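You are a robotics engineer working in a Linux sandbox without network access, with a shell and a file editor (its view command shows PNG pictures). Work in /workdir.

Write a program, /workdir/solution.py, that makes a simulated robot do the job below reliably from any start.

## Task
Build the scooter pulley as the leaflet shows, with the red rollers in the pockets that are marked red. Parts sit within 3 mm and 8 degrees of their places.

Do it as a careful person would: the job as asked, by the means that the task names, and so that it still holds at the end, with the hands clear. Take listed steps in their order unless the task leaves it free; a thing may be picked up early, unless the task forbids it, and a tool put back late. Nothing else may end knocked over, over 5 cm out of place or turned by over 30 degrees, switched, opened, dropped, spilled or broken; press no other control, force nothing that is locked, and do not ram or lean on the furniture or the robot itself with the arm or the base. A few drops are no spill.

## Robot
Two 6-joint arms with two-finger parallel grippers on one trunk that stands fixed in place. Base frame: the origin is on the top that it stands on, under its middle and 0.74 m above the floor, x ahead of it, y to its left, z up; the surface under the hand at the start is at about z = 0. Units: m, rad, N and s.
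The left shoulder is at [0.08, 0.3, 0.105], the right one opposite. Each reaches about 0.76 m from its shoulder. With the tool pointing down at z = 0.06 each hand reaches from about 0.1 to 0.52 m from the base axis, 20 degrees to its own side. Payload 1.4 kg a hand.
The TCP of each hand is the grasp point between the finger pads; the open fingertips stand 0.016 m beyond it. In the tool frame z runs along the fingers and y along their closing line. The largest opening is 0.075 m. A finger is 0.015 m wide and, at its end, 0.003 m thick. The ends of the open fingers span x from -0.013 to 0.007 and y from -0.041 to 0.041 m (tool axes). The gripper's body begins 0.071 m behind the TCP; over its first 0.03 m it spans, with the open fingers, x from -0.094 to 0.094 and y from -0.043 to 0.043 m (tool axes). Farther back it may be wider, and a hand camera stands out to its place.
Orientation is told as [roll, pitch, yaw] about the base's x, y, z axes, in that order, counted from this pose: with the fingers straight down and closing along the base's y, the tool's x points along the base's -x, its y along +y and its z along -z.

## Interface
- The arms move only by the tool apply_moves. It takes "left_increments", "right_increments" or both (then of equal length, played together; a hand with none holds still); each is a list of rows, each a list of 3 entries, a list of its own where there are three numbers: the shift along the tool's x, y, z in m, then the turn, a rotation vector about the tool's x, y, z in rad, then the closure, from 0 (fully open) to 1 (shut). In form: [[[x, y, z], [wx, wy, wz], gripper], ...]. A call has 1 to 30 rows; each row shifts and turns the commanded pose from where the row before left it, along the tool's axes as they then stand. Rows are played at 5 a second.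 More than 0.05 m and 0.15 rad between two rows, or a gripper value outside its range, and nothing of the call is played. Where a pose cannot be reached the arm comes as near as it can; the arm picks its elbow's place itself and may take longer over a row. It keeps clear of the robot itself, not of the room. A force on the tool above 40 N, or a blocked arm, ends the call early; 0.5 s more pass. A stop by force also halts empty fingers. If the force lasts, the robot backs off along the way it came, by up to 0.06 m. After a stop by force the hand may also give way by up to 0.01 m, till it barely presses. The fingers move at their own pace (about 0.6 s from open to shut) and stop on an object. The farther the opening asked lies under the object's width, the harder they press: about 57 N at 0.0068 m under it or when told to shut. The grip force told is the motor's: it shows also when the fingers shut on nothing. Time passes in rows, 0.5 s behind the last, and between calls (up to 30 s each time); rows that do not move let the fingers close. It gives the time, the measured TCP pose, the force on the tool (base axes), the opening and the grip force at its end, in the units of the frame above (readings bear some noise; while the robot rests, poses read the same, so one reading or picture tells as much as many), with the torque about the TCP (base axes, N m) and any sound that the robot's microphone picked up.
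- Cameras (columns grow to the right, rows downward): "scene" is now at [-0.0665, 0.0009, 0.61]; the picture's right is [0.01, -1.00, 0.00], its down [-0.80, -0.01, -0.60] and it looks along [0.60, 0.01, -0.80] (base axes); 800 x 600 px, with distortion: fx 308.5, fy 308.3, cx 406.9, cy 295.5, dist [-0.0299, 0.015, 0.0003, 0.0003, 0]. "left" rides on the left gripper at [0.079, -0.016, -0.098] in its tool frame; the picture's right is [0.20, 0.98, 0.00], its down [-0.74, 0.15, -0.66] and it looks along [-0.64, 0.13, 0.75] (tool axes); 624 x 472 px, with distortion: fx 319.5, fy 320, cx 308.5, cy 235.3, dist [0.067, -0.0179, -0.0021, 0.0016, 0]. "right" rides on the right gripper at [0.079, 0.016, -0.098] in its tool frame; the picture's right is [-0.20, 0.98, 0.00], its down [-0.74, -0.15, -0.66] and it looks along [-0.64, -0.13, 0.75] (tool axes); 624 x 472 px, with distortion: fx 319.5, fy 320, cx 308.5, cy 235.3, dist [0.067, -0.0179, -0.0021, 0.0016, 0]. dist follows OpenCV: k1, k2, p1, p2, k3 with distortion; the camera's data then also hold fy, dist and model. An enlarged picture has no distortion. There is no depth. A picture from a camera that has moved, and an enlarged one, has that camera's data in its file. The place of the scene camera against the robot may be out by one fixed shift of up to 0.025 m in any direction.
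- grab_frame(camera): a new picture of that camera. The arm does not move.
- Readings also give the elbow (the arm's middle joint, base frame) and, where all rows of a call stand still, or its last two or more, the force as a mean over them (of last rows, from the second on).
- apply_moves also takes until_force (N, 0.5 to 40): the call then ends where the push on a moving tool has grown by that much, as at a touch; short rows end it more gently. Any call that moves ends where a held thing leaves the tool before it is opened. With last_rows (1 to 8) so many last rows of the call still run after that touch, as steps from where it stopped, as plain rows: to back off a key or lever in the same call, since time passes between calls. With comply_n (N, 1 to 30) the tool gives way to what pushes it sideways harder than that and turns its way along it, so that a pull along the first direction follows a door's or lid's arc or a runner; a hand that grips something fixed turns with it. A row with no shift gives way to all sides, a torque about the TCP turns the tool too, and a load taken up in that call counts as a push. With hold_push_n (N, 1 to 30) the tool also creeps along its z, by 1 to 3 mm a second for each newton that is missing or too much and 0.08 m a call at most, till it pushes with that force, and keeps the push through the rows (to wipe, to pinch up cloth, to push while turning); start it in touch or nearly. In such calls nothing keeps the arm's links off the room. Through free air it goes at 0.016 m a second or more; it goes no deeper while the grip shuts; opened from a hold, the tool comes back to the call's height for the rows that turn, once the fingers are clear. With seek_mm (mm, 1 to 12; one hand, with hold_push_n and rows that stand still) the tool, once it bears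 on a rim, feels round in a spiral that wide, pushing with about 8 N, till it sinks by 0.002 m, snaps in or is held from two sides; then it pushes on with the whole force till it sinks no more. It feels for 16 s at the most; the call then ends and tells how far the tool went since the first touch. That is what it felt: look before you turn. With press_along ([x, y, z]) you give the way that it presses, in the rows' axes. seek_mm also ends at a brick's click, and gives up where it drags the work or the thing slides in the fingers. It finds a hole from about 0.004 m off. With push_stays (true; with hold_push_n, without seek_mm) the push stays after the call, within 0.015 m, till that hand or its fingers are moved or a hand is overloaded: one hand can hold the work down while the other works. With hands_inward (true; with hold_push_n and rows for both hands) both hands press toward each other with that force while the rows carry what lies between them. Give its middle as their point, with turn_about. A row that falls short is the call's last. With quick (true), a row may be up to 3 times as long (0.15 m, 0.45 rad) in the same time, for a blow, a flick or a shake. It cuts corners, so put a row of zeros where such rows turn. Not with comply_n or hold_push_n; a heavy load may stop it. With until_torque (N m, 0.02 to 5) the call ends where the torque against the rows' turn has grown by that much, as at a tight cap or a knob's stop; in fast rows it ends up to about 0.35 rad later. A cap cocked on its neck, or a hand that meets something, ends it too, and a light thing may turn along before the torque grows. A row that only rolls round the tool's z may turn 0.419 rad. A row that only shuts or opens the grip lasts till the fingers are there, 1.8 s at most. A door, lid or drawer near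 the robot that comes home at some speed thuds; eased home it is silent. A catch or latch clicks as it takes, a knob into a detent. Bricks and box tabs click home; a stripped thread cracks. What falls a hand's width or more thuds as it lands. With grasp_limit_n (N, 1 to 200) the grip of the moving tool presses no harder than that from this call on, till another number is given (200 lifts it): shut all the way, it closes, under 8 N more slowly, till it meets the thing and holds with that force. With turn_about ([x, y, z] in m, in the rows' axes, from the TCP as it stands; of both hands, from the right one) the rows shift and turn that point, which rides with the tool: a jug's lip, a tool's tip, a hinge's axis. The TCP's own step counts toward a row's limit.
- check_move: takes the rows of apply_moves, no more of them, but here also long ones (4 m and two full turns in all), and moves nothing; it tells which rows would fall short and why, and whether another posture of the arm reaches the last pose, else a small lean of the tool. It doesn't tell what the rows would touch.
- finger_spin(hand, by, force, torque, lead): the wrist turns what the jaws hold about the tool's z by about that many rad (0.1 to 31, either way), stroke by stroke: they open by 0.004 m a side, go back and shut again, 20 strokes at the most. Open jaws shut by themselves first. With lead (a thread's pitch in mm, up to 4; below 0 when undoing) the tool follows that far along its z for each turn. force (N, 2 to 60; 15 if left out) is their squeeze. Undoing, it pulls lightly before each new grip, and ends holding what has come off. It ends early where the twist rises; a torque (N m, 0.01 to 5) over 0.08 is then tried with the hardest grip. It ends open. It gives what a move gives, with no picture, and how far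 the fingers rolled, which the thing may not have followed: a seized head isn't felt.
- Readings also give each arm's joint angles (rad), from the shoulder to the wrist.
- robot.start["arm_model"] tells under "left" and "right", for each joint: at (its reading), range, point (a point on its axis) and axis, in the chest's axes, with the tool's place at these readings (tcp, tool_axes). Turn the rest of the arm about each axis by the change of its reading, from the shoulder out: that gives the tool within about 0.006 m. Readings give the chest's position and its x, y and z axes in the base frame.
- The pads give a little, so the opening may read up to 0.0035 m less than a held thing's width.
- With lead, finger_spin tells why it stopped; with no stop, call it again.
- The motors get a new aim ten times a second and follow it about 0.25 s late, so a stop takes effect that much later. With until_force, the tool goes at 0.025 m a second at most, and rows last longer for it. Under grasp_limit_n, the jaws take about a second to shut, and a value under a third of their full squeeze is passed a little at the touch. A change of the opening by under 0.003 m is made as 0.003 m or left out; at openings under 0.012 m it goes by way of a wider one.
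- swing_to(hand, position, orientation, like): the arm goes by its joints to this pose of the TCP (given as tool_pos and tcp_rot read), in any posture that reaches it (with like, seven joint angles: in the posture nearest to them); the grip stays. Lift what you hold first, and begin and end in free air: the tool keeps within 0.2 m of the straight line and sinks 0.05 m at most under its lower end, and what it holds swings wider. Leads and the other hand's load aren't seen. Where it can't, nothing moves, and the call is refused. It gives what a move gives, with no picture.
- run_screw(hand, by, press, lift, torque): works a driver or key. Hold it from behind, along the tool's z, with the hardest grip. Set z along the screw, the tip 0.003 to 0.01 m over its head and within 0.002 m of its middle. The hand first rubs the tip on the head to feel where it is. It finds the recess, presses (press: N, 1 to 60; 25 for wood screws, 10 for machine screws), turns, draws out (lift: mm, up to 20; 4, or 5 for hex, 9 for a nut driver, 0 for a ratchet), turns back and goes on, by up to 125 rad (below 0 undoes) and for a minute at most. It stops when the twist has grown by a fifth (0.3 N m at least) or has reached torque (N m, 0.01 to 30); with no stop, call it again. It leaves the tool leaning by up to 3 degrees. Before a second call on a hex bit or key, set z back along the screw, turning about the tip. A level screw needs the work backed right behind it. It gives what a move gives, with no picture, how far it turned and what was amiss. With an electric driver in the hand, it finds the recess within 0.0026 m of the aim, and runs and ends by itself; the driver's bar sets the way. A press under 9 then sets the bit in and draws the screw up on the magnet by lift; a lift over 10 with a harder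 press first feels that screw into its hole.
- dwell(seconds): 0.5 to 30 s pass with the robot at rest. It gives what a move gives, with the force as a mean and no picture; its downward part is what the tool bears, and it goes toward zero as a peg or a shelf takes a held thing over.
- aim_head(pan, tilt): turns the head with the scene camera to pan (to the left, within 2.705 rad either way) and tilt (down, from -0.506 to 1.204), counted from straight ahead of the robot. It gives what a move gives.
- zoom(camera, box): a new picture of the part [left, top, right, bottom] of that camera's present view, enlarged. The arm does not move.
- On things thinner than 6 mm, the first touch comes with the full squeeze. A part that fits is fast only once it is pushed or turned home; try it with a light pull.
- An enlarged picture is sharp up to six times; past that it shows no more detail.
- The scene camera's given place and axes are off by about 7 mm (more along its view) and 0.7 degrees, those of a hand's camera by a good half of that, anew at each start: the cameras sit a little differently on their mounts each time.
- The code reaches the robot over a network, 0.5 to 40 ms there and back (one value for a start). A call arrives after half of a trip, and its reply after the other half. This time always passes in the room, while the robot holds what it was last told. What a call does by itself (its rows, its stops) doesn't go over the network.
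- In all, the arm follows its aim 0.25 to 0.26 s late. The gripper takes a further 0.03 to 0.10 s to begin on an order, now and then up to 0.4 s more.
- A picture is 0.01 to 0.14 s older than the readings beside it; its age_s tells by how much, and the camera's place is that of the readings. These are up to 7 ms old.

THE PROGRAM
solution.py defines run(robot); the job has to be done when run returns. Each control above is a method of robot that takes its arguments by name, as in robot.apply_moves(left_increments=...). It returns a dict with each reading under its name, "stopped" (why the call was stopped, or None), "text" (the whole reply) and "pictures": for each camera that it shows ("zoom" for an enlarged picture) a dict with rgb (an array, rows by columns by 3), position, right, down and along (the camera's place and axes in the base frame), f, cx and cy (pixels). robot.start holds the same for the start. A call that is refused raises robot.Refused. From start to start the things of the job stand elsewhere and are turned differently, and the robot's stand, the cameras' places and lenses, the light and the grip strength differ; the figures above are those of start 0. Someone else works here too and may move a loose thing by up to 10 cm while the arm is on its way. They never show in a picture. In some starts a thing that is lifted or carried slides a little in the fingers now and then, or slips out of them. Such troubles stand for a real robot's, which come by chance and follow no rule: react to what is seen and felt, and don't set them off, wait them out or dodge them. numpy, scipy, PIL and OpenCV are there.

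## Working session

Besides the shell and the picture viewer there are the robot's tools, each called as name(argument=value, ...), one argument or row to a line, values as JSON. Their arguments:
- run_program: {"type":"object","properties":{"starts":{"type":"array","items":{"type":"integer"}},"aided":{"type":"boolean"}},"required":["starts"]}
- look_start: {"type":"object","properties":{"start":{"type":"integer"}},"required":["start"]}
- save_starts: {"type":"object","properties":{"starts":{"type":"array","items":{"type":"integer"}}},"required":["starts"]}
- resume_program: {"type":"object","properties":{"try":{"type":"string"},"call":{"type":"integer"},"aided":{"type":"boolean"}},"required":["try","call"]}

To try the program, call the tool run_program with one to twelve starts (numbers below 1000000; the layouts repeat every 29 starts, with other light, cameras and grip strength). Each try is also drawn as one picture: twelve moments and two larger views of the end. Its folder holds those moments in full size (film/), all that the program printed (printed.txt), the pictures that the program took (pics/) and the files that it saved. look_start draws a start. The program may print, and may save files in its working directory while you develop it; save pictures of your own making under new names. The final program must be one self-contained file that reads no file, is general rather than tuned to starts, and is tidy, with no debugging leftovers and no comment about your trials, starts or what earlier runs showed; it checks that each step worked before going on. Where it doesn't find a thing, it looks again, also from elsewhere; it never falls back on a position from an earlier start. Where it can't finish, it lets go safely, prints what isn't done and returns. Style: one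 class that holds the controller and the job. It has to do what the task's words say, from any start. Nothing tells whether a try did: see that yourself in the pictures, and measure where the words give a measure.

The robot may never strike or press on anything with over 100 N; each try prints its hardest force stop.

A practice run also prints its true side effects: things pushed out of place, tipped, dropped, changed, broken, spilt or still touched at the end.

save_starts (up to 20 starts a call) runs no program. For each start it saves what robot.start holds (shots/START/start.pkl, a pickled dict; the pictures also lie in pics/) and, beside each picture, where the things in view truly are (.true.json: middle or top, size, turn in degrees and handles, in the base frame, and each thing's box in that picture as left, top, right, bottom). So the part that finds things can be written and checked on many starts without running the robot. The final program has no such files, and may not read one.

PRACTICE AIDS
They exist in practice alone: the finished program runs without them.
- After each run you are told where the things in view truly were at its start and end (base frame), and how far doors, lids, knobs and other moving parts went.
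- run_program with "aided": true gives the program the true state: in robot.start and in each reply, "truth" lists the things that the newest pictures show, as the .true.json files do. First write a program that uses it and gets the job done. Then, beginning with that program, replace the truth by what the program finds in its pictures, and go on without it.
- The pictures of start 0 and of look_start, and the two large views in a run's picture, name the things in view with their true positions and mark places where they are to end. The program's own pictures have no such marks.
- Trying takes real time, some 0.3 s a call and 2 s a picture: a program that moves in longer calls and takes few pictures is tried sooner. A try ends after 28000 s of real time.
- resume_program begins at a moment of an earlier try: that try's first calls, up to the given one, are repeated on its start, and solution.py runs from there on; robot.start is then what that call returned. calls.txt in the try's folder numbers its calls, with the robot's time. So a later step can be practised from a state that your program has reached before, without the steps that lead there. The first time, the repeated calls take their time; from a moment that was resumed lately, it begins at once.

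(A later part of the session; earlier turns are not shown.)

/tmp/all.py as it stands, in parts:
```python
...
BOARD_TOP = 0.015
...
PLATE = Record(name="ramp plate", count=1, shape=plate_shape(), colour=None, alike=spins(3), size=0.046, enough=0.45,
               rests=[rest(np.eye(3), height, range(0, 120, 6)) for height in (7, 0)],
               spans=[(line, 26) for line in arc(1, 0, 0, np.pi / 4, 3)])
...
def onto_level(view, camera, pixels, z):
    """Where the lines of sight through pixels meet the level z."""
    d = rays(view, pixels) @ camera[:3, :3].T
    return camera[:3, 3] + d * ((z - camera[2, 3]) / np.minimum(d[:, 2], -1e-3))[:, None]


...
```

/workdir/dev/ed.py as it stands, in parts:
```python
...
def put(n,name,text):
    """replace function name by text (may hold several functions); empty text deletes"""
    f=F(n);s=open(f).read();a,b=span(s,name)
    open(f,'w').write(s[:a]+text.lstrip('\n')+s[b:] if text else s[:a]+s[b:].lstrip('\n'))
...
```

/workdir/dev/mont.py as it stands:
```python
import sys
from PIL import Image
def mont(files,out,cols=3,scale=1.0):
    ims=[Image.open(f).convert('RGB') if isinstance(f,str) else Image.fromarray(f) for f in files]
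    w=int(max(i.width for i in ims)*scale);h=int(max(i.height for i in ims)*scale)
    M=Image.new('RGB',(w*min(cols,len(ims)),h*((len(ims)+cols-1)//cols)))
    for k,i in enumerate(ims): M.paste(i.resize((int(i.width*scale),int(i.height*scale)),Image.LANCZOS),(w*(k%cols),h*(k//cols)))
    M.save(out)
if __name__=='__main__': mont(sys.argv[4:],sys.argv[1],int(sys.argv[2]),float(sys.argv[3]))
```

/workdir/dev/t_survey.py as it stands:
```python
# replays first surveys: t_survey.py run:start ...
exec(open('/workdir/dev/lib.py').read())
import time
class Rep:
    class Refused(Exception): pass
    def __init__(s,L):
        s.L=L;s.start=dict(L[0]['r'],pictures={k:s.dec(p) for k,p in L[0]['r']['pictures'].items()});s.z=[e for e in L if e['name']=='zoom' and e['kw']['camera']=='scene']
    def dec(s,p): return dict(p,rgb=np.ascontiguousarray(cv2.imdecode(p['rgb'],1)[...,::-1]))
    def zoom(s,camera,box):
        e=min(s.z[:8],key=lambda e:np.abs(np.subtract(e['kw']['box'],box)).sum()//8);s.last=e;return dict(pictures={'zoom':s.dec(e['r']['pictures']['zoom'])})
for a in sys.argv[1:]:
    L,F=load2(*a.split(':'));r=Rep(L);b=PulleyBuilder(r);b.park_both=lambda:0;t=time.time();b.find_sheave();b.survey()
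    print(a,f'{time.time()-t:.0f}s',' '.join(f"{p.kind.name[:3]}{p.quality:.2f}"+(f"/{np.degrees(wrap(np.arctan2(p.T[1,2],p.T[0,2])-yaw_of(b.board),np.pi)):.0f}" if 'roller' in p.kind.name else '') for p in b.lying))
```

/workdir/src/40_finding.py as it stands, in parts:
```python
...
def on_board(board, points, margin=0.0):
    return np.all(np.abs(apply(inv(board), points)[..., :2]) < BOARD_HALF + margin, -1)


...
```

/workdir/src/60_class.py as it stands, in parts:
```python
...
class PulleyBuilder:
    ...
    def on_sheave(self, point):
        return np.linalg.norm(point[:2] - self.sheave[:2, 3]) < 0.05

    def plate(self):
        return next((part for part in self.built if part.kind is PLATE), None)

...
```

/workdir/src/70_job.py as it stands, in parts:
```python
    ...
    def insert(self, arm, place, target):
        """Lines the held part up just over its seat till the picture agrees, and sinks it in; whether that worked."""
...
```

```bash
cd /workdir && sed -n 276,296p src/60_class.py; cat src/00_header.py src/25_parts.py; cat dev/tap.py
```

```text
            self.leaflet = levelled(find_leaflet(self.scene, self.board).T, 0)
            return True
        return False

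    def missing(self, kind):
        return sum(s.kind is kind for s in self.open_seats) - sum(part.kind is kind for part in self.lying)

    def known(self, view, kind, pixel):
        """Whether a line of sight leads to something that is on the map already."""
        things = [(self.sheave @ part.T, part.kind) for part in self.built if part.kind is kind]
        things += [(part.T, part.kind) for part in self.lying]
        balls = [np.r_[T[:3, 3], 0.7 * max(other.size, kind.size)] for T, other in things]
        if kind is RED:
            balls += [np.r_[mark, 0.006] for mark in apply(self.sheave, arc(0.05, 0.023, count=6))]
        if kind.colour is None:
            balls.append(np.r_[apply(self.sheave, 0.02 * UP), 0.052])
        balls = carried(inv(view.camera), np.reshape(balls, (-1, 4)))
        return (np.linalg.norm(np.cross(balls[:, :3], unit(rays(view, pixel))), axis=1) < balls[:, 3]).any()

    def levels_under(self, view, kind, pixel):
        """The heights of what may bear a part that is seen at this pixel: the table, the board or the pulley."""
"""Builds the scooter pulley: boss, red rollers, yellow rollers, ramp plate, guide shoes.

The scene camera maps the board. A hand camera then fits edge models of the parts, of the sheave
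and of the fingers to its pictures: that calibrates the arm, guides each grasp and each insertion,
and checks the result.
"""
from types import SimpleNamespace as Record

import cv2
import numpy as np
from scipy.ndimage import gaussian_filter1d
from scipy.optimize import least_squares
from scipy.sparse.csgraph import dijkstra
from scipy.spatial import KDTree
from scipy.spatial.transform import Rotation

PIXEL_MIDDLE = 0.5
EDGE_NOISE = 2.0
BOARD_TOP = 0.015
UP = np.array([0.0, 0.0, 1.0])


# ---------------------------------------------------------------- the things of the job (sizes in mm)

def sheave_shape(marked=()):
    """Pockets lie at multiples of 60 degrees, posts at 30, 150 and 270 degrees."""
    half, top = 7.62, 22.09
    corner = np.array([46.9, half, top])
    wedge = np.array([corner, [half * np.sqrt(3), half, top], rz(np.pi / 3) @ (corner * [1, -1, 1])])
    sector = joined(path(wedge), strip(wedge, wedge * [1, 1, 0.2]), fan(np.r_[wedge[1:2], arc(47.63, top, 0.16, 0.887, 4)]),
                    path([[28.95, -half, 10.48], [28.95, half, 10.48]]))
    post = moved(pose(rz(np.pi / 6)), block((38, 49.65), (-1.83, 1.83), (top, 43)))
    mark = path([[46.98, -6.87, 24.41], [52, -6.87, 24.41], [52, 6.87, 24.41], [46.98, 6.87, 24.41]], True)
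    rim = []
    for k in range(6):
        start, end = 0.166 * (k in marked), np.pi / 3 - 0.166 * ((k + 1) % 6 in marked)
        piece = [path(arc(r, 23.74, start, end, 12)) for r in (47.63, 51.8)] + [mark] * (k in marked)
        rim.append(moved(pose(rz(k * np.pi / 3)), joined(*piece)))
    wall = turned([(51.8, 4), (51.8, 23.74), (47.63, 23.74), (47.63, top)])
    hub = joined(turned([(16.1, 4), (16.1, 26.3), (15.44, 27.16), (12.37, 27.16), (12.37, 4)], 16),
                 circles((15.44, 27.16), (12.37, 27.16)))
    return in_metres(joined(around(sector, 6), around(post, 3), wall, hub, *rim))


def roller_shape():
    profile = [(0, -7), (8.25, -7), (9, -6.25), (9, 6.25), (8.25, 7), (0, 7)]
    core = circles(*[(radius, z) for radius in (2.1, 5.65) for z in (-7, 7)])
    return in_metres(joined(turned(profile, 16), core, shape(barrels=[profile])))


def boss_shape():
    top = [(12, 12.8), (11.05, 14), (8.03, 14), (7.45, 13.4)]
    profile = [(r, -z) for r, z in top[::-1]] + top
    return in_metres(joined(turned(profile + profile[:1], 16), circles(*profile), shape(barrels=[profile[3:5]])))


def plate_shape():
    radius, half, root = 45.73, 5.57, 33.4
    start = np.arcsin(half / radius)
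    low = np.r_[[[radius * np.cos(start), -half, 0], [root, -half, 0], [root, half, 0]],
                arc(radius, 0, start, 2 * np.pi / 3 - start, 24)]
    high = low + [0, 0, 3]
    coarse = np.r_[0:3, 3:28:4]
    following = [rz(2 * np.pi / 3) @ high[1]]
    third = joined(path(low), path(high), strip(low[coarse], high[coarse]),
                   fan(np.r_[[[0, 0, 3]], high[1:3], following]), fan(np.r_[high[coarse[2:]], following]))
    hub = [(12.92, 3), (12.92, 14.2), (12.03, 14.9), (7.26, 14.9), (7.26, 0)]
    return in_metres(joined(around(third, 3), turned(hub, 16), circles(hub[0], hub[2], hub[3]), shape(barrels=[hub[:2]])))


def shoe_shape():
    """The opening faces +x, and the narrower foot is at the bottom."""
    pieces = []
    for half, bottom, top in ((7.94, -2.5, 7.45), (5, -7.45, -2.5)):
        side = np.array([[-6.45, half, bottom], [6.45, half, bottom], [6.45, 2.5, bottom], [-3, 2.5, bottom]])
        low = np.r_[side, side[::-1] * [1, -1, 1]]
        high = low + [0, 0, top - bottom]
        pieces += [path(low, True), shape(lines=np.stack([low, high], 1))] + [path(high, True)] * (top > 0)
        pieces += [block(x, y, (bottom, top), lined=False) for x, y in
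                   (((-6.45, -3), (-half, half)), ((-3, 6.45), (2.5, half)), ((-3, 6.45), (-half, -2.5)))]
    return in_metres(joined(*pieces))


def fingers_shape(gap):
    """Both fingers in the tool's frame, at a gap given in metres."""
    corners = np.array([[2, -0.2, 16], [-11.2, 0.05, 15.5], [-46.7, 1.55, -26], [2.2, 1.77, -33],
                        [2, 2.84, 16], [2.1, 7.57, -11.2], [2.2, 16.4, -33]]) + [0, 500 * gap, 0]
    pieces = []
    for side in (1, -1):
        tip, heel, back, root, outer_tip, knee, outer_root = corners * [1, side, 1]
        pieces += [path([root, tip, heel, back]), path([tip, outer_tip, knee, outer_root]), fan([root, tip, heel, back]),
                   fan([root, tip, outer_tip, knee, outer_root]), fan([back, heel, outer_tip, knee, outer_root])]
    return in_metres(joined(*pieces, block((-95, 8), (-62, 62), (-110, -40), lined=False)))


BOARD_HALF = np.array([0.36, 0.14])
BOARD = path(BOARD_HALF[[0, 1, 1]] * [[-1, -1, 0], [1, -1, 0], [1, 1, 0], [-1, 1, 0]], True)
LEAFLET = in_metres(path([[-210, -96, 0], [210, -96, 0], [210, 52, 265], [-210, 52, 265]], True))


def spins(count, flips=1):
    return np.array([pose(rz(2 * np.pi * k / count) @ rx(np.pi * j)) for j in range(flips) for k in range(count)])


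def rest(R, height, turns):
    """A way to lie on a level: the part's axes, the height of its origin and the yaws that look different."""
    return Record(R=R, height=height / 1000, yaws=np.radians(turns))


ROLLER_RESTS = [rest(rx(np.pi / 2), 9, range(0, 180, 15)), rest(np.eye(3), 7, [0])]
SHOE_RESTS = [rest(R, height, range(0, 360, 15)) for R, height in (
    (np.eye(3), 7.5), (ry(np.pi / 2), 6.5), (ry(-np.pi / 2), 6.5), (rx(np.pi / 2), 8), (rx(-np.pi / 2), 8), (rx(np.pi), 7.5))]

# alike: the turns that leave the part as it is; size: the radius of a ball round it;
# enough: the quality at which a fit is believed; spans: the lines along which fingers can hold it, with its width there.
X, Y, Z = np.eye(3)
BOSS = Record(name="boss", count=1, shape=boss_shape(), colour=None, alike=spins(24, 2), size=0.018, enough=0.5,
              rests=[rest(np.eye(3), 14, [0]), rest(rx(np.pi / 2), 12, range(0, 180, 12))], spans=[(X, 24), (Z, 28)])
RED = Record(name="red roller", count=3, shape=roller_shape(), colour="red", alike=spins(36, 2), size=0.011, enough=0.3,
             rests=ROLLER_RESTS, spans=[(X, 18), (Z, 14)])
YELLOW = Record(**{**vars(RED), "name": "yellow roller", "colour": "yellow"})
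PLATE = Record(name="ramp plate", count=1, shape=plate_shape(), colour=None, alike=spins(3), size=0.046, enough=0.45,
               rests=[rest(np.eye(3), height, range(0, 120, 6)) for height in (7, 0)],
               spans=[(line, 26) for line in arc(1, 0, 0, np.pi / 4, 3)])
SHOE = Record(name="guide shoe", count=3, shape=shoe_shape(), colour="blue", alike=spins(1), size=0.012, enough=0.3,
              rests=SHOE_RESTS, spans=[(X, 13), (Y, 16), (Z, 15)])
KINDS = (BOSS, RED, YELLOW, PLATE, SHOE)


# ---- development tap
import pickle, time, traceback
np.set_printoptions(precision=2,suppress=True,linewidth=200)
LOG=[];FITS=[]
class Tap:
    def __init__(s,robot):
        s._r=robot;s.start=robot.start;s.Refused=robot.Refused;s.n=0;s._keep('start',{},robot.start)
    def _keep(s,name,kw,r):
        rr={k:v for k,v in r.items() if k!='pictures'};rr['pictures']={}
        for k,p in r['pictures'].items():
            p['call']=s.n
            rr['pictures'][k]={**p,'rgb':cv2.imencode('.jpg',p['rgb'][...,::-1],[cv2.IMWRITE_JPEG_QUALITY,95,cv2.IMWRITE_JPEG_SAMPLING_FACTOR,cv2.IMWRITE_JPEG_SAMPLING_FACTOR_444])[1]}
        LOG.append(dict(name=name,kw=kw,r=rr))
    def __getattr__(s,name):
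        def f(**kw):
            s.n+=1
            try: r=getattr(s._r,name)(**kw)
            except s.Refused as e: print(f'[{s.n}] REFUSED',name,str(e)[:200]);LOG.append(dict(name=name,kw=kw,r=None));raise
            s._keep(name,kw,r)
            odd=[l for l in r['text'].split('\n') if not l.startswith(('clock','left_','right_','chest','head pan','left joints allow','right joints allow'))]
            if name not in('zoom','grab_frame') and (odd or r['stopped']): say('ROBOT',name,odd)
            return r
        return f
_view_of=view_of
def view_of(p):
    v=_view_of(p);v.call=p.get('call');return v
TRACE=[];_print=print
def say(*a): TRACE.append(f'[{len(LOG)-1}] '+' '.join(str(round(float(x),2) if isinstance(x,(float,np.floating)) else x) for x in a))
def print(*a): say(*a);_print(TRACE[-1][-900:] if 'Traceback' in TRACE[-1] else TRACE[-1][:110])
def note(tag,view,name,seen,**more): FITS.append(dict(tag=tag,call=view.call,name=name,seen=seen,camera=view.camera,screens=view.screens.astype(np.float32)[:40 if tag=='rate' else None],**more))
def tapped(robot,job):
    try: job(Tap(robot))
    except Exception: print(traceback.format_exc())
    finally: open('trace.txt','w').write('\n'.join(TRACE)+'\n');pickle.dump((LOG,FITS),open('log2.pkl','wb'))
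_rate=rate
def rate(view,kind,fit):
    f=_rate(view,kind,fit)
    if view.size[0]<700 and f.count: note('rate',view,kind.name,f.seen,q=f.quality,share=f.share)
    return f
MM=np.array([1e3]*3+[57.3]*3)

def after(name):
    def deco(g):
        f=getattr(PulleyBuilder,name)
        def w(self,*a,**k):
            r=f(self,*a,**k);g(self,r,*a,**k);return r
        setattr(PulleyBuilder,name,w)
    return deco
D=Record(place=None,target=None,q=0,sq=0)
def r1(x): return str((np.asarray(x)).round(1).tolist()).replace(' ','')
def pl(b):
    p=b.plate();return '' if not p else 'plate '+r1(off_seat(p.seat,p.seat.home,p.T)*MM)+' notch '+r1(notch_offset(p.T,D.place)*1e3)
@after('see_sheave')
def _(b,f,view,*a): note('see',view,'sheave',f.seen,q=f.share,share=f.share);D.sq=f.share;D.view=view
@after('see_load')
def _(b,f,arm,view): note('load',view,arm.held.kind.name,f.seen,q=f.quality);D.q=f.quality
@after('pick')
def _(b,r,plan): D.t0=plan.arm.held.T;say('== picked',plan.part.kind.name,plan.arm.name,'' if plan.arm.held.fits else 'RELAY','cost',plan.cost,'gap',b.gap(plan.arm)*1e3,'at',r1(D.t0[:3,3]*1e3),'t',b.state['clock'])
@after('choose_seat')
def _(b,r,arm): D.place,D.target=r
@after('look_in_hand')
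def _(b,r,arm):
    T=arm.held.T;say('  miss',r1(off_seat(D.place,D.target,b.carried_pose(arm))*MM),'q',D.sq,D.q,'held',r1(np.r_[(T-D.t0)[:3,3],rotvec(T[:3,:3]@D.t0[:3,:3].T)]*MM),'SLID'*(arm.held.taken is not D.t0),pl(b))
@after('lower')
def _(b,r,arm,place,target): say('  lower',r,r1(off_seat(place,target,b.carried_pose(arm))*MM),b.state[arm.name+'_contact_force'])
@after('inspect')
def _(b,T,arm,place):
    qs=[f['q'] for f in FITS if f['tag']=='rate' and f['call']==D.view.call]
    note('seat',D.view,place.kind.name,inv(D.view.camera)@b.sheave@T,q=max(qs));say('  seat',seated(place,T),r1(off_seat(place,place.home,T)*MM),D.sq,np.round(qs,2),pl(b))
@after('survey')
def _(b,r): say('survey',' '.join(f'{p.kind.name[:3]}{getattr(p,"quality",0):.2f}' for p in b.lying))
def run(robot): tapped(robot,lambda r:PulleyBuilder(r).build())

@after('skim')
def _(b,w,arm,*a):
    if w is None: say('  noskim')
```

```bash
cd /workdir && cat dev/t_resurvey.py dev/lib.py dev/stat.py; ls dev runs
```

```text
# replays a later survey and plans: t_resurvey.py run start lastcall kindindex nbuilt
import sys;A=sys.argv[1:];sys.argv[1:]=[]
exec(open('/workdir/dev/t_survey.py').read())
L,F=load2(*A[:2]);r=Rep(L);b=PulleyBuilder(r);b.park_both=lambda:0;b.find_sheave();n=int(A[2]);kind=KINDS[int(A[3])]
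see={f['call']:f for f in F if f['tag']=='see'}
for f in F:
    if f['tag']=='seat' and f['call']<n:
        T=inv(see[f['call']]['seen'])@f['seen']
        for s in b.open_seats:
            if s.kind.name==f['name'] and seated(s,T): b.open_seats.remove(s) if 0 else setattr(b,'open_seats',[o for o in b.open_seats if o is not s]);b.built.append(Record(kind=s.kind,T=T,seat=s));break
r.z=L[n-2:n+1];b.state=L[max(k for k in range(n) if L[k]['name']!='zoom')]['r'];t=time.time();b.survey();print(f'{time.time()-t:.0f}s')
for p in b.at_hand(kind):
    print(p.kind.name,round(p.quality,2),(inv(b.sheave)@p.T)[:3,3]*1e3,'tilt',np.degrees(np.arccos(p.T[2,2])).round());t=time.time()
    for w in (b.direct_plans,b.relay_plans,b.freeing_plans):
        P=min([x for a in b.arms for x in w(a,[p])],key=lambda x:x.cost,default=None)
        if P: T=p.T@P.grasp;print('  ',P.purpose,P.arm.name,round(P.cost,1),'w',round(P.width*1e3,1),'tip',round((apply(T,FINGERTIP)[2]-p.T[2,3])*1e3,1),f'{time.time()-t:.0f}s')
import numpy as np, cv2, pickle, json, sys, glob, os
from types import SimpleNamespace as Record
from scipy.spatial.transform import Rotation
from PIL import Image
np.set_printoptions(precision=4,suppress=True,linewidth=200)
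PIXEL_MIDDLE=0.5; EDGE_NOISE=2.0
open('/tmp/all.py','w').write(''.join(open(_f).read() for _f in sorted(glob.glob('/workdir/src/*.py'))));exec(compile(open('/tmp/all.py').read(),'/tmp/all.py','exec'))
exec(open('/workdir/dev/mont.py').read().split("if __name__")[0])
def draw(view,s,T,img=None,col=(0,255,0),screens=None,step=0.0004,up=1):
    img=cv2.resize(view.rgb,None,fx=up,fy=up,interpolation=cv2.INTER_CUBIC) if img is None else img
    p,a=seen_outline(view,s,T,screens,step)
    for u,v in (project(view,apply(T,p))+.5)*up-.5: img[int(round(v)),int(round(u))]=col
    return img
def shape_fit(build,par,free,views,poses,spreads=(0.0015,0.001,0.0006,0.0004,0.00025,0.00018),screens=None,prior=None,sd=1.0,step=0.0006,group=None,extra=None):
    """joint fit of shape parameters (mm) and poses"""
    par=dict(par);poses=list(poses);n=len(free);p0=dict(par);T0=list(poses)
    group=group or list(range(len(views)));extra=extra or [{}]*len(views)
    prior=loose(0.02,0.2) if prior is None else prior
    for spread in spreads:
      for rep in range(2):
        data=[]
        for i,v in enumerate(views):
            T=poses[group[i]]
            if i==0 or extra[i]!=extra[i-1]: s=build(**par,**extra[i]); ds=[build(**{**par,k:par[k]+1e-3},**extra[i]) for k in free]
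            sigma=max(spread*v.f[0]/T[2,3],0.7);blur=1.0 if sigma<2.2 else 1.6 if sigma<5 else 3.0
            eye=inv(T)[:3,3]
            def alll(s):
                return np.concatenate([s.lines] + [line for profile in s.barrels for line in silhouette(profile, eye)])
            L=alll(s);ln=np.linalg.norm(L[:,1]-L[:,0],axis=1);ends=np.cumsum(ln);at=np.arange(step/2,ends[-1],step);j=np.searchsorted(ends,at);t=((ends[j]-at)/ln[j])[:,None]
            P=lambda L:L[j,1]*(1-t)+L[j,0]*t
            pts=P(L);al=unit(L[j,1]-L[j,0]);there=apply(T,pts)
            k=inside(v,project(v,there),4)&(np.linalg.norm(np.cross(unit(there),al@T[:3,:3].T),axis=1)>0.25)
            k[k]=~hidden(there[k],apply(T,s.faces))
            if screens is not None and screens[i] is not None: k[k]=~hidden(there[k],screens[i])
            px,nm=pixels_and_normals(v,T,pts[k],al[k]);a,w=edge_peaks(v,blur,px,nm,3.5*sigma)
            J=np.zeros((k.sum(),n+6*len(poses)))
            for m,d in enumerate(ds): J[:,m]=((project(v,apply(T,P(alll(d))[k]))-px)*nm).sum(1)/1e-3
            for m,d in enumerate(1e-5*np.eye(6)): J[:,n+6*group[i]+m]=((project(v,apply(nudge(T,d),pts[k]))-px)*nm).sum(1)/1e-5
            data.append((J,a,w,np.full(len(J),sigma)))
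        J,a,w0,sg=[np.concatenate(x) for x in zip(*data)]
        import scipy.linalg as sl
        PR=sl.block_diag(np.eye(n)/sd**2,*[prior]*len(poses));off=np.concatenate([[par[k]-p0[k] for k in free]]+[between(A,B) for A,B in zip(T0,poses)])
        d=np.zeros(J.shape[1])
        for _ in range(8):
            gap=a-(J@d)[:,None];w=w0*np.exp(-.5*(gap/sg[:,None])**2);tot=w.sum(1);tr=tot/(tot+.25);pull=(w*gap).sum(1)/(tot+1e-9)
            H=(J.T*(tr/sg**2/4))@J+PR;d+=np.linalg.solve(H,J.T@(tr*pull/sg**2/4)-PR@(off+d))
        for m,k in enumerate(free): par[k]+=d[m]
        poses=[nudge(T,d[n+6*i:n+6*i+6]) for i,T in enumerate(poses)]
    sdv=np.sqrt(np.diag(np.linalg.inv(H)))[:n]
    print(', '.join(f'{k}={par[k]:.2f}({e:.2f})' for k,e in zip(free,sdv)),'share',tr.mean().round(3),'rms px',np.sqrt((tr*pull**2).sum()/tr.sum()).round(2))
    return par,poses
def blobs_red(view):
    x=view.rgb.astype(float);m=((x[...,0]>1.9*x[...,1])&(x[...,0]>1.9*x[...,2])&(x[...,0]>80)).astype(np.uint8)
    n,l,st,c=cv2.connectedComponentsWithStats(m);return [c[i] for i in range(1,n) if st[i,4]>30]
def load(run):
    L=pickle.load(open(glob.glob(f'/workdir/runs/{run}*/log.pkl')[0],'rb'))
    for e in L:
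        for k,p in e['r']['pictures'].items():
            if p['rgb'].ndim<3: p['rgb']=cv2.imdecode(p['rgb'],1)
            e['view']=view_of(p)
    return L

import inspect
def defaults(f): return {k:float(v.default) for k,v in inspect.signature(f).parameters.items() if k!='gap'}

def shot(s):
    st=pickle.load(open(f'/workdir/shots/{s}/start.pkl','rb'));return st,json.load(open(f'/workdir/shots/{s}/pics/000_scene.true.json'))['things']
def load2(run,start='*'):
    L,F=pickle.load(open(glob.glob(f'/workdir/runs/{int(run):03d}_*t{start}/log2.pkl')[0],'rb'));return L,F
def pic(L,n,cam=None):
    P=L[n]['r']['pictures'];p=dict(P[cam] if cam else list(P.values())[0]);p['rgb']=np.ascontiguousarray(cv2.imdecode(p['rgb'],1)[...,::-1]);v=view_of(p);v.call=n;return v
SHAPES={k.name:k.shape for k in KINDS};SHAPES['sheave']=sheave_shape((0,2,4));KIND={k.name:k for k in KINDS}
def fview(L,f):
    v=pic(L,f['call']);v.camera=f['camera'];v.screens=f['screens'].astype(float);return v
def crop(L,f,size=240,pad=1.5,lines=True):
    v=fview(L,f);s=SHAPES[f['name']];px=project(v,apply(f['seen'],s.faces.reshape(-1,3)));c=(px.min(0)+px.max(0))/2;h=np.ptp(px,axis=0).max()/2*pad;k=size/2/h
    im=cv2.warpAffine(v.rgb,np.array([[k,0,size/2-k*c[0]],[0,k,size/2-k*c[1]]]),(size,size),flags=cv2.INTER_CUBIC)
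    p,a=seen_outline(v,s,f['seen'],v.screens,f['seen'][2,3]/v.f[0]/k*3)
    for u,w in np.round((project(v,apply(f['seen'],p))-c)*k+size/2).astype(int):
        if lines and 0<=u<size and 0<=w<size: im[w,u]=(0,255,0)
    cv2.putText(im,f"{f['call']} {f['tag']} {f.get('q',0):.2f}",(2,12),0,.42,(255,255,255));return im
MM=np.array([1e3]*3+[57.3]*3)
import sys,glob,re
for f in sorted(glob.glob(f'/workdir/runs/{int(sys.argv[1]):03d}_*/trace.txt')):
    out=[]
    for l in open(f):
        if '== picked' in l:
            w=l.split();out.append(' '+w[3][:2]+('R' if 'right' in w else '')+('*' if 'RELAY' in l else '')+(l.split('cost ')[1][:3] if w[3]=='guide' else '')+':')
        elif ' miss ' in l:
            z=float(l.split('[')[2].split(',')[2]);out.append('v' if 'gu' in [o for o in out if ':' in o][-1] and z<49.5 else '.')
        elif 'lower False' in l: out.append('F')
        elif 'seat False' in l: out.append('!')
        elif 'Setback' in l: out.append('S')
        elif 'noskim' in l: out.append('x')
        if 'SLID' in l and 's' not in out[-3:]: out.append('s')
    print(f.split('/')[-2],''.join(out)[:330])
dev:
a10.py
a11.py
a12.py
a4.pkl
a4.py
a4b.py
a4c.py
a5.py
a7.py
a8.py
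a9.py
base.py
base2.py
e1.py
e10.py
e2.py
e3.py
e4.py
e5.py
e6.py
e7.py
e8.py
e9.py
ed.py
fit2.py
fit_parts.py
fit_sheave.py
fit_sheave2.py
head.py
lib.py
lint.py
mk.sh
mont.py
replay.py
sheave_par.pkl
sheave_views.pkl
sim.py
stat.py
t1.py
t_resurvey.py
t_survey.py
tap.py
tr.sh

runs:
002_start0
003_start0
004_start0
005_start0
006_start0
007_start0
008_start0
008_start18
008_start9
009_start0
010_start0
011_start0
012_start0
013_start0
014_start0
014_start2
014_start3
015_start0
015_start2
015_start3
016_start2
017_start0
017_start2
017_start3
018_start16
018_start3
018_start4
018_start5
018_start6
018_start9
019_start10
019_start11
019_start12
019_start13
019_start14
019_start15
019_start17
019_start18
019_start5
019_start6
019_start7
019_start8
```

```bash
cd /workdir && cat dev/ed.py dev/t_survey.py dev/sim.py && cat src/50_room.py
```

```text
import glob
def F(n): return glob.glob(f'/workdir/src/{n}_*.py')[0] if isinstance(n,int) else n
def sub(n,a,b):
    f=F(n);s=open(f).read();assert s.count(a)==1,(f,s.count(a),a);open(f,'w').write(s.replace(a,b))
def span(s,name):
    import re
    m=re.search(r'^( *)def '+name+r'\(',s,re.M);ind=len(m.group(1));a=m.start()
    e=re.search(r'\n\n+(?= {0,%d}\S)'%ind,s[a:]);return a,(a+e.start()+1 if e else len(s))
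def put(n,name,text):
    """replace function name by text (may hold several functions); empty text deletes"""
    f=F(n);s=open(f).read();a,b=span(s,name)
    open(f,'w').write(s[:a]+text.lstrip('\n')+s[b:] if text else s[:a]+s[b:].lstrip('\n'))
def show(*names):
    s=''.join(open(f).read() for f in sorted(glob.glob('/workdir/src/*.py')))
    for name in names: a,b=span(s,name);print(s[a:b])
if __name__=='__main__':
    import sys;show(*sys.argv[1:])
# replays first surveys: t_survey.py run:start ...
exec(open('/workdir/dev/lib.py').read())
import time
class Rep:
    class Refused(Exception): pass
    def __init__(s,L):
        s.L=L;s.start=dict(L[0]['r'],pictures={k:s.dec(p) for k,p in L[0]['r']['pictures'].items()});s.z=[e for e in L if e['name']=='zoom' and e['kw']['camera']=='scene']
    def dec(s,p): return dict(p,rgb=np.ascontiguousarray(cv2.imdecode(p['rgb'],1)[...,::-1]))
    def zoom(s,camera,box):
        e=min(s.z[:8],key=lambda e:np.abs(np.subtract(e['kw']['box'],box)).sum()//8);s.last=e;return dict(pictures={'zoom':s.dec(e['r']['pictures']['zoom'])})
for a in sys.argv[1:]:
    L,F=load2(*a.split(':'));r=Rep(L);b=PulleyBuilder(r);b.park_both=lambda:0;t=time.time();b.find_sheave();b.survey()
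    print(a,f'{time.time()-t:.0f}s',' '.join(f"{p.kind.name[:3]}{p.quality:.2f}"+(f"/{np.degrees(wrap(np.arctan2(p.T[1,2],p.T[0,2])-yaw_of(b.board),np.pi)):.0f}" if 'roller' in p.kind.name else '') for p in b.lying))
# kinematic stand-in: tests planning only.  sim.py <mode> <repeats> [starts]
exec(open('/workdir/dev/lib.py').read())
import time
class Fake:
    class Refused(Exception): pass
    def __init__(s,st): s.start=st;s.s=dict(st);s.C={h:told_pose(st,h) for h in SIDE};s.s['text']='';s.s['stopped']=None;s.b=None;s.worst=1
    def put(s,h,T):
        q,room=inverse(h,T)
        if room<-.02 or (q<LOWEST).any() or (q>HIGHEST).any(): s.s['text']='out of reach';s.C[h]=forward(h,told_angles(s.s,h));return False
        s.C[h]=T;s.s[h+'_joint angles']=as_told(q,h);return True
    def apply_moves(s,**kw):
        (k,rows),=kw.items();h=k.split('_')[0];s.s=dict(s.s,text='');arm=s.b.arms[h=='right'];Q=[]
        for a,w,c in rows:
            assert np.linalg.norm(a)<.05 and np.linalg.norm(w)<.15,(a,w)
            if not s.put(h,nudge(s.C[h],np.r_[a,w])): break
            Q.append(told_angles(s.s,h))
        s.s[h+'_finger_gap']=s.b.w-.001 if c==1 else .075*(1-c)
        if Q: s.worst=min(s.worst,s.b.clearance(arm,np.array(Q),s.s[h+'_finger_gap'],s.b.part).min())
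        return s.s
    def swing_to(s,hand,position,orientation,like): s.put(hand,pose(Rotation.from_euler('xyz',orientation).as_matrix()@TOOL[:3,:3],position));return s.s
class Sim(PulleyBuilder):
    part=None;w=0
    def setup(b,things,rng,mode):
        g=lambda n:[pose(rz(np.radians(t['yaw'])),t['centre']) for t in things if n in t['name']]
        b.board=levelled(g('board')[0],BOARD_TOP)@pose(rz(0));b.sheave=b.board@pose(None,[0,-.02,0]);b.leaflet=levelled((g('leaflet')+[b.board@pose(None,[0,.255,0])])[0],0)
        b.sheave=b.sheave@pose(rz(np.radians(SY)))
        b.open_seats=seats_of((0,2,4));B=b.board
        b.lying=[Record(kind=k,T=B@pose(ry(np.pi/2),[s*x,-.085,.009])) for k,s in((RED,1),(YELLOW,-1)) for x in(.125,.18,.235)]
        b.lying+=[Record(kind=PLATE,T=B@pose(rz(np.radians(SY+30)),[-.235,.035,.007]))]+[Record(kind=BOSS,T=levelled(T,.029)) for T in g('boss')]+[Record(kind=SHOE,T=levelled(T,.0225)) for T in g('shoe')]
        for k in KINDS:
            while b.missing(k)>0: b.lying.append(Record(kind=k,T=B@pose(None,[rng.uniform(0,.3),.08,k.rests[0].height])))
        for p in b.lying:
            if mode and (p.kind is not PLATE or mode==1):
                for _ in range(100):
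                    way=p.kind.rests[0] if mode==1 else rng.choice(p.kind.rests);a=rng.uniform(0,7)
                    T=pose(rz(rng.uniform(0,7))@way.R,np.r_[p.T[:2,3]+rng.uniform(.03,.1)*np.array([np.cos(a),np.sin(a)]),BOARD_TOP+way.height*(p.kind is not PLATE)]);P=b.pillars(p)
                    if on_board(B,T[:3,3],-p.kind.size) and (np.linalg.norm(P[:,:2]-T[:2,3],axis=1)-P[:,3]).min()>p.kind.size+.01: p.T=T;break
        for a in b.arms: a.lag=np.full(6,1e-4)
        b.log=[]
    def find_sheave(b): return True
    def survey(b): b.park_both()
    def sight(b,*a): pass
    def look_in_hand(b,*a): pass
    def see_load(b,*a): pass
    def hand_look(b,*a): pass
    def final_check(b,*a): pass
    def inspect(b,arm,place): return place.home
    def calibrate(b,arm):
        b.set_gap(arm,.075);n=0
        for q in b.stations(arm,apply(b.sheave,.02*UP),0)[:1]: b.travel(arm,q);n+=1
        arm.calibrated=True;b.log.append(f'cal{n}')
    def let_go(b,arm):
        b.part=b.lying[-1] if b.lying else None;super().let_go(arm)
    def skim(b,arm,*a):
        w=super().skim(arm,*a)
        b.log+=['X']*(w is None and b.log[-1]!='X');return w
    def pick(b,plan):
        b.part=plan.part;b.w=plan.width;b.log.append(f"{plan.part.kind.name[:2]}{'R' if plan.arm.name=='right' else ''}{'' if plan.direct else '*'}{plan.cost:.1f}");super().pick(plan)
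SY=float(os.environ.get('SY',0))
if __name__=='__main__':
  mode=int(sys.argv[1]);_p=print
  for s in map(int,sys.argv[3:] or range(20)):
    for rep in range(int(sys.argv[2])):
        st,things=shot(s);r=Fake(st);b=Sim(r);r.b=b;b.setup(things,np.random.default_rng(rep+100*s),mode);t=time.time()
        def print(*a):
            m=' '.join(map(str,a))[:60]
            if m not in b.log and 'built' not in m and 'Not done' not in m: b.log.append(m)
        b.build();_p(s,f'{time.time()-t:.0f}s clr{r.worst*1e3:.0f}',*b.log,flush=True)
# ---------------------------------------------------------------- where the hand truly is
# arm.errors: six joint offsets, six sags per N m, a nudge of the tool and a shift of the arm's foot.

ERROR_SPREADS = np.r_[0.03, 0.012, 0.012, 0.04, 0.04, 0.04, 0.001, 0.002, 0.002, 0.01, 0.01, 0.01,
                      0.004, 0.002, 0.002, 0.008, 0.008, 0.008, 0.02, 0.02, 0.002]
MASSES = ((1, [0, 0, 0.13], 1.47), (2, [0.12, 0, 0.055], 0.98), (3, [0.03, 0, -0.06], 0.47),
          (4, [0, 0, -0.03], 0.4), (5, [0, 0, -0.09], 0.6))


def joint_errors(arm, angles):
    frames = link_frames(arm.name, angles)
    loads = np.zeros(np.shape(angles))
    for link, middle, mass in MASSES:
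        at = frames[link][..., :3, :] @ np.r_[middle, 1]
        for k, T in enumerate(frames[:link + 1]):
            loads[..., k] += (np.cross(at - T[..., :3, 3], -9.81 * mass * UP) * T[..., :3, AXES[k]]).sum(-1)
    return arm.errors[:6] + loads * arm.errors[6:12]


def tool_at(arm, angles):
    """The tool's pose in the room when the joints read these angles."""
    T = forward(arm.name, angles + joint_errors(arm, angles))
    return shifted(nudge(T, arm.errors[12:18]), arm.errors[18:])


def angles_for(arm, T):
    """The readings that put the tool at T in the room, and how far they stay inside the limits."""
    true, room = inverse(arm.name, shifted(T, -arm.errors[18:]) @ inv(nudge(np.eye(4), arm.errors[12:18])))
    angles = true - joint_errors(arm, true - arm.errors[:6])
    return angles, np.minimum(room + 0.05, inverse(arm.name, forward(arm.name, angles))[1])


def calibrated(arm, sights, sheave):
    """The errors that best explain sights of the sheave: pairs of readings and of its pose in the camera."""
    angles = np.array([a for a, _ in sights])

    def misses(errors):
        tools = tool_at(Record(name=arm.name, errors=errors), angles)
        miss = np.array([between(sheave, T @ arm.eye @ seen) for T, (_, seen) in zip(tools, sights)])
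        return np.r_[(miss / np.repeat([0.0005, 0.003], 3)).ravel(), errors / ERROR_SPREADS]

    return least_squares(misses, arm.errors, x_scale=ERROR_SPREADS, loss="soft_l1", f_scale=3).x


def lifted(hand, angles, height, tilt=2.0):
    """The angles with the TCP straight above; the tool tilts outward (rad/m), which keeps it in reach."""
    T = forward(hand, angles)
    T[..., :3, :3] = forward(hand, angles - [0, tilt * height, 0, 0, 0, 0])[..., :3, :3]
    return inverse(hand, shifted(T, height * UP))[0]


def raised(hand, angles, height):
    """The angles with the TCP straight above, and the tool tilted no more than the joints' limits ask."""
    options = np.array([lifted(hand, angles, height, tilt) for tilt in (0, 1, 2, 3)])
    return options[np.argmax(np.minimum(inverse(hand, forward(hand, options))[1], 0.02))]


def run_up(hand, angles, height):
    """Angles a little above, from which every joint has to slide to get back: a joint that sticks can't be aimed."""
    back, J = raised(hand, angles, height) - angles, jacobian(hand, angles)
    least = np.array([0.008, 0.016, 0.01, 0.01, 0.014, 0.01])
    ways = np.r_[1, np.sign(back[1:4]), -np.sign(J[:2, 0] @ J[:2, 4]), -np.sign(angles[5])]
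    return angles + np.where(np.abs(back) < least, ways * least, back)


# ---------------------------------------------------------------- keeping clear
# The robot is a set of balls (x, y, z, radius); small things are upright pillars (x, y, top, radius).

LINK_BALLS = ((1, [[0, 0, z, 0.04] for z in (0.06, 0.11, 0.16, 0.21)]),
              (2, [[0, 0, 0, 0.055], [0.04, 0, 0.05, 0.045]] + [[x, 0, 0.06, 0.04] for x in (0.1, 0.15, 0.2)]),
              (3, [[0, 0, 0, 0.048], [0.06, 0, -0.03, 0.042], [0.065, 0, -0.074, 0.045], [0, 0, -0.074, 0.044]]))
FINGER_BALLS = np.array([[0.5, 1.5, 14.5, 1.5], [-4.6, 1.5, 14.3, 1.5], [-9.7, 1.5, 14, 1.5], [-0.5, 2.3, 5, 2.5],
                         [-9, 2.3, 5, 2.5], [-17, 2.3, 5, 2.5], [-1.5, 3.5, -7, 3.5], [-14, 3.5, -7, 3.5],
                         [-26, 3.5, -7, 3.5], [-4, 7, -24, 7], [-20, 7, -24, 7], [-37, 7, -24, 7], [-62, 9, -41, 8]])


def hand_balls(hand, gap):
    """The balls of the hand in the tool's frame, the fingers first."""
    finger = FINGER_BALLS + [0, 500 * gap, 0, 0]
    body = np.array([[x, max(500 * gap + 10, 28), -58, 19] for x in (-76, -44, -10)])
    rest_of_it = [[-76, 0, -60, 19], [-10, 0, -60, 19], [-44, 0, -90, 36], [-44, 0, -125, 36],
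                  [20, -6 * SIDE[hand], -92, 14], [52, -12 * SIDE[hand], -100, 14], [88, -18 * SIDE[hand], -108, 26]]
    return np.r_[finger, finger * [1, -1, 1, 1], body, body * [1, -1, 1, 1], rest_of_it] / 1000


def carried(T, balls):
    """Balls as they ride with poses T."""
    balls = np.asarray(balls, float)
    middles = balls[:, :3] @ np.swapaxes(T[..., :3, :3], -1, -2) + T[..., None, :3, 3]
    return np.concatenate([middles, np.broadcast_to(balls[:, 3:], middles.shape[:-1] + (1,))], -1)


def arm_balls(arm, angles, gap):
    """The balls of the links and those of the hand, in the room."""
    frames = link_frames(arm.name, angles + arm.errors[:6])
    links = [carried(shifted(frames[link], arm.errors[18:]), balls) for link, balls in LINK_BALLS]
    return np.concatenate(links, -2), carried(tool_at(arm, angles), hand_balls(arm.name, gap))


def off_balls(balls, others):
    apart = np.linalg.norm(balls[..., :, None, :3] - others[..., None, :, :3], axis=-1)
    return (apart - balls[..., :, None, 3] - others[..., None, :, 3]).min((-1, -2))


def off_pillars(balls, pillars):
    d = balls[..., None, :3] - pillars[:, :3]
    beside, above = np.hypot(d[..., 0], d[..., 1]) - pillars[:, 3], d[..., 2]
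    apart = np.where((beside > 0) & (above > 0), np.hypot(beside, above), np.maximum(beside, above))
    return (apart - balls[..., None, 3]).min((-1, -2))


def off_leaflet(balls, leaflet):
    """Clearance from the leaflet's stand and from the wall behind it."""
    x, y, z = np.moveaxis(apply(inv(leaflet), balls[..., :3]), -1, 0)
    out = np.stack([np.abs(x) - 0.21, z - 0.265, 0.488 * z - 0.873 * (y + 0.096)])
    stand = np.linalg.norm(np.maximum(out, 0), axis=0) + np.minimum(out.max(0), 0)
    return (np.minimum(stand, 0.11 - y) - balls[..., 3]).min(-1) - 0.005


def in_shade(eye, spots, balls):
    """Which spots the balls hide from the eye."""
    aside = np.linalg.norm(np.cross(balls[..., None, :3] - eye, unit(spots - eye)), axis=-1)
    return (aside < balls[..., 3:] + 0.01).any(-2)


def pillars_round(radius, start, count, top, size):
    return np.c_[arc(radius, top, start, start + 2 * np.pi, count)[1:], np.full(count, size)] / 1000


SHEAVE_PILLARS = np.r_[[[0, 0, 0.0225, 0.052], [0, 0, 0.028, 0.016]], pillars_round(40.5, np.pi / 6, 3, 43, 3),
                       pillars_round(47, np.pi / 6, 3, 43, 3)]
BOARD_PILLARS = np.r_[pillars_round(60, np.pi / 4, 4, 14, 12) - [0, 0.02, 0, 0], [[-0.135, 0.025, 0.008, 0.007]]]
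HOLDERS = np.array([[-235, 35, 7, 25]] + [[x + dx, y, 3, 2.5] for x in (-235, -180, -125, 125, 180, 235)
                                          for dx in (-4.5, 0, 4.5) for y in (-93.5, -76.5)]) / 1000


def part_pillars(kind, T):
    if kind is PLATE:
        return carried(T, [[0, 0, 0.003, 0.046], [0, 0, 0.015, 0.013]])
    corners = kind.shape.faces.reshape(-1, 3) @ T[:3, :3].T
    return np.r_[T[:3, 3] + corners[:, 2].max() * UP, np.hypot(*corners[:, :2].T).max()][None]


def beside_pillars(points, pillars):
    return (np.linalg.norm(points[:, None, :2] - pillars[:, :2], axis=-1) - pillars[:, 3]).min(1)


def resampled(points, lengths, count):
    """Points at even steps along a line whose pieces have these lengths."""
    run = np.r_[0, np.cumsum(lengths + 1e-9)]
    return np.array([np.interp(np.linspace(0, run[-1], count), run, column) for column in points.T]).T


def open_route(board, pillars, start, end, size):
    """A way, seen from above, that keeps a part of this size over bare board wherever it can."""
    low, high = np.minimum(start, end) - 0.12, np.maximum(start, end) + 0.12
    cells = np.r_[[start, end], np.mgrid[low[0]:high[0]:0.004, low[1]:high[1]:0.004].reshape(2, -1).T]
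    risk = 1 + 10 * (1 - beside_pillars(cells, pillars) / (size + 0.015)).clip(0, 1) ** 2
    risk += 5 * ~on_board(board, np.insert(cells, 2, BOARD_TOP, 1), -0.04)
    tree = KDTree(cells)
    links = tree.sparse_distance_matrix(tree, 0.0092, output_type="coo_matrix")
    links.data *= risk[links.row] + risk[links.col]
    onward, way = dijkstra(links, indices=1, return_predecessors=True)[1], [0]
    while way[-1] != 1:
        way.append(onward[way[-1]])
    return gaussian_filter1d(cells[[0] * 4 + way + [1] * 4], 1.0, axis=0)


def bearing_load(arm, angles, load, places):
    """Angles, with the wrist's posture as in those given, that bring a point of the tool's frame to places."""
    angles = np.array(np.broadcast_to(angles, places.shape[:-1] + (6,)))
    for _ in range(4):
        T = tool_at(arm, angles)
        T[..., :3, 3] = places - T[..., :3, :3] @ load
        solved, room = angles_for(arm, T)
        angles[..., 0] = solved[..., 0]
    return solved, room


def eased(count):
    """Shares of the way, row by row, for a move that starts and ends gently."""
    return (1 - np.cos(np.pi * np.arange(1, count + 1) / count))[:, None] / 2


def curve(start, via, end, shares):
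    """Angles on the parabola that runs from start through via to end."""
    return start + shares * (end - start) + 4 * shares * (1 - shares) * (via - (start + end) / 2)[..., None, :]


def paced(hand, start, end, stride, via=None):
    """The fewest rows of angles from start to end in which no step is longer than stride or turns too far."""
    via = (start + end) / 2 if via is None else via
    for count in range(2, 200):
        angles = curve(start, via, end, eased(count))
        T = forward(hand, np.r_[[start], angles])
        turns = turn_between(T[1:], T[:-1])
        if np.linalg.norm(np.diff(T[:, :3, 3], axis=0), axis=1).max() < stride and turns.max() < 0.14:
            break
    return angles
```

```bash
cd /workdir && PYTHONPATH=dev python - <<'E'
from ed import *
put(60,'levels_under','''
    def levels_under(self, view, kind, pixel):
        """The heights of what may bear a part that is seen at this pixel: the pulley, the board or the table."""
        def place(level):
            return onto_level(view, view.camera, pixel, level + 0.008)[0]

        tops = [0.031] if self.plate() else [0.043, 0.028] if kind is PLATE else [0.0225, 0.017, 0.01]
        levels = [BOARD_TOP + top for top in tops if self.on_sheave(place(BOARD_TOP + top))]
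        if not (levels and self.on_sheave(place(BOARD_TOP))):
            levels.insert(0, BOARD_TOP * on_board(self.board, place(BOARD_TOP)))
        return levels
''')
E
python dev/t_resurvey.py 19 11 183 2; python dev/t_resurvey.py 19 15 201 2
```

```text
7s
yellow roller 0.78 [-25.632   -4.6939  20.3675] tilt 142.0
   fit left inf w 14.0 tip -0.6 0s
   relay left inf w 18.0 tip -1.0 0s
   free left 16.3 w 21.7 tip 3.0 1s
4s
yellow roller 0.72 [50.9995 35.7383  9.3962] tilt 20.0
   fit left inf w 14.0 tip 0.0 0s
   relay right 17.9 w 18.0 tip -2.0 0s
   free left 8.8 w 20.5 tip -3.0 1s
```

```bash
cd /workdir && for f in runs/019*/trace.txt runs/018*/trace.txt; do awk -v f=$f '/== picked/{k=$4} / seat /{if(k=="boss"||k=="ramp") print substr(f,6,12),k,substr($0,1,110)}' $f; done | sort -k2,2 -s | cut -c1-140
```

```text
019_start10/ boss [44]   seat True [-0.1,-0.1,14.6,0.1,-0.1,0.1] 0.71 [0.74 0.75 0.71 0.77] 
019_start11/ boss [58]   seat True [0.1,0.1,13.7,-0.0,0.1,0.2] 0.74 [0.74 0.69 0.75 0.69] 
019_start12/ boss [50]   seat True [0.1,0.2,14.8,-0.1,-0.0,0.2] 0.7 [0.73 0.73 0.69 0.66] 
019_start13/ boss [53]   seat True [-0.1,0.1,15.5,-0.1,-0.1,0.1] 0.68 [0.65 0.62 0.6  0.61] 
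019_start14/ boss [54]   seat True [0.0,0.1,14.4,-0.1,-0.1,0.1] 0.67 [0.71 0.71 0.72 0.61] 
019_start15/ boss [58]   seat True [-0.3,-0.0,15.3,0.0,-0.1,0.6] 0.72 [0.75 0.7  0.75 0.76] 
019_start17/ boss [51]   seat True [0.1,0.1,14.9,-0.1,0.0,0.2] 0.69 [0.68 0.69 0.68 0.66] 
019_start18/ boss [57]   seat True [-0.1,0.1,14.9,-0.2,-0.2,0.5] 0.67 [0.75 0.75 0.77 0.7 ] 
019_start5/t boss [51]   seat True [-0.2,-0.0,14.8,-0.0,-0.2,-0.1] 0.66 [0.69 0.72 0.66 0.58] 
019_start6/t boss [49]   seat True [-0.2,-0.1,14.6,0.2,-0.2,-0.1] 0.72 [0.71 0.72 0.75 0.69] 
019_start7/t boss [57]   seat True [0.0,0.2,14.9,-0.1,-0.1,0.2] 0.66 [0.7  0.65 0.69 0.61] 
019_start8/t boss [57]   seat True [-0.2,-0.2,13.9,0.1,-0.2,0.1] 0.73 [0.81 0.82 0.71 0.8 ] 
018_start16/ boss [58]   seat True [0.1,0.1,14.8,-0.1,0.0,0.3] 0.73 [0.56 0.59 0.57 0.58] 
018_start3/t boss [55]   seat True [-0.1,0.1,15.2,-0.0,-0.1,0.2] 0.75 [0.75 0.71 0.76 0.66] 
018_start4/t boss [65]   seat True [-0.1,0.1,15.4,-0.1,-0.0,0.2] 0.76 [0.77 0.78 0.75 0.78] 
018_start5/t boss [50]   seat True [-0.0,0.2,15.5,-0.1,-0.1,0.1] 0.66 [0.71 0.69 0.72 0.72] 
018_start6/t boss [47]   seat True [-0.2,-0.0,14.9,0.1,-0.2,-0.1] 0.72 [0.71 0.72 0.75 0.69] 
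018_start9/t boss [47]   seat True [0.1,-0.3,13.8,0.2,0.0,-0.3] 0.74 [0.81 0.81 0.7  0.78] 
019_start10/ ramp [211]   seat True [0.1,0.2,28.1,-0.1,0.0,-0.5] 0.7 [0.75 0.75 0.75] 
019_start12/ ramp [213]   seat False [0.7,-0.7,31.3,-1.4,-0.9,-0.2] 0.69 [0.65 0.65 0.65] 
019_start12/ ramp [239]   seat True [0.1,-0.2,28.1,-0.1,-0.2,0.4] 0.75 [0.66 0.66 0.66] 
019_start13/ ramp [835]   seat True [0.1,0.2,30.0,2.4,1.8,0.1] 0.65 [0.62 0.62 0.63] 
019_start14/ ramp [230]   seat True [-0.3,-0.2,29.0,-0.6,0.1,-0.5] 0.7 [0.75 0.6  0.6 ] 
019_start17/ ramp [219]   seat True [0.4,-0.2,29.8,-0.4,-0.4,0.1] 0.71 [0.78 0.78 0.78] 
019_start18/ ramp [202]   seat True [0.3,0.5,27.9,0.1,-0.1,-0.0] 0.69 [0.66 0.66 0.67] 
019_start5/t ramp [202]   seat True [-0.3,-0.2,29.2,-0.3,-0.4,-0.1] 0.66 [0.71 0.6  0.6 ] 
019_start5/t ramp [332]   seat True [-0.1,-0.5,28.1,0.2,-0.2,-0.4] 0.69 [0.63 0.63 0.63] 
019_start6/t ramp [242]   seat True [-0.0,-0.0,28.4,0.2,-0.2,0.1] 0.71 [0.65 0.65 0.65] 
019_start7/t ramp [214]   seat True [0.2,-0.3,28.5,0.0,-0.1,-0.2] 0.65 [0.71 0.59 0.59] 
019_start8/t ramp [225]   seat True [0.2,0.1,28.0,0.2,-0.1,0.1] 0.74 [0.75 0.75 0.58] 
018_start16/ ramp [194]   seat True [-0.2,0.1,27.8,0.2,0.2,0.0] 0.73 [0.63 0.53 0.53] 
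018_start3/t ramp [202]   seat True [-0.3,-0.0,27.1,0.0,0.2,0.3] 0.74 [0.76 0.76 0.77] 
018_start4/t ramp [204]   seat True [-0.5,-0.6,27.4,-0.1,-0.2,-0.2] 0.73 [0.7  0.7  0.56] 
018_start5/t ramp [195]   seat True [0.1,0.1,28.1,-0.1,-0.3,0.2] 0.68 [0.72 0.59 0.59] 
018_start6/t ramp [204]   seat True [0.1,0.1,27.6,-0.0,-0.2,-0.1] 0.71 [0.64 0.64 0.64] 
018_start9/t ramp [217]   seat True [0.1,-0.2,27.6,-0.0,-0.0,0.3] 0.76 [0.71 0.71 0.71] 
```

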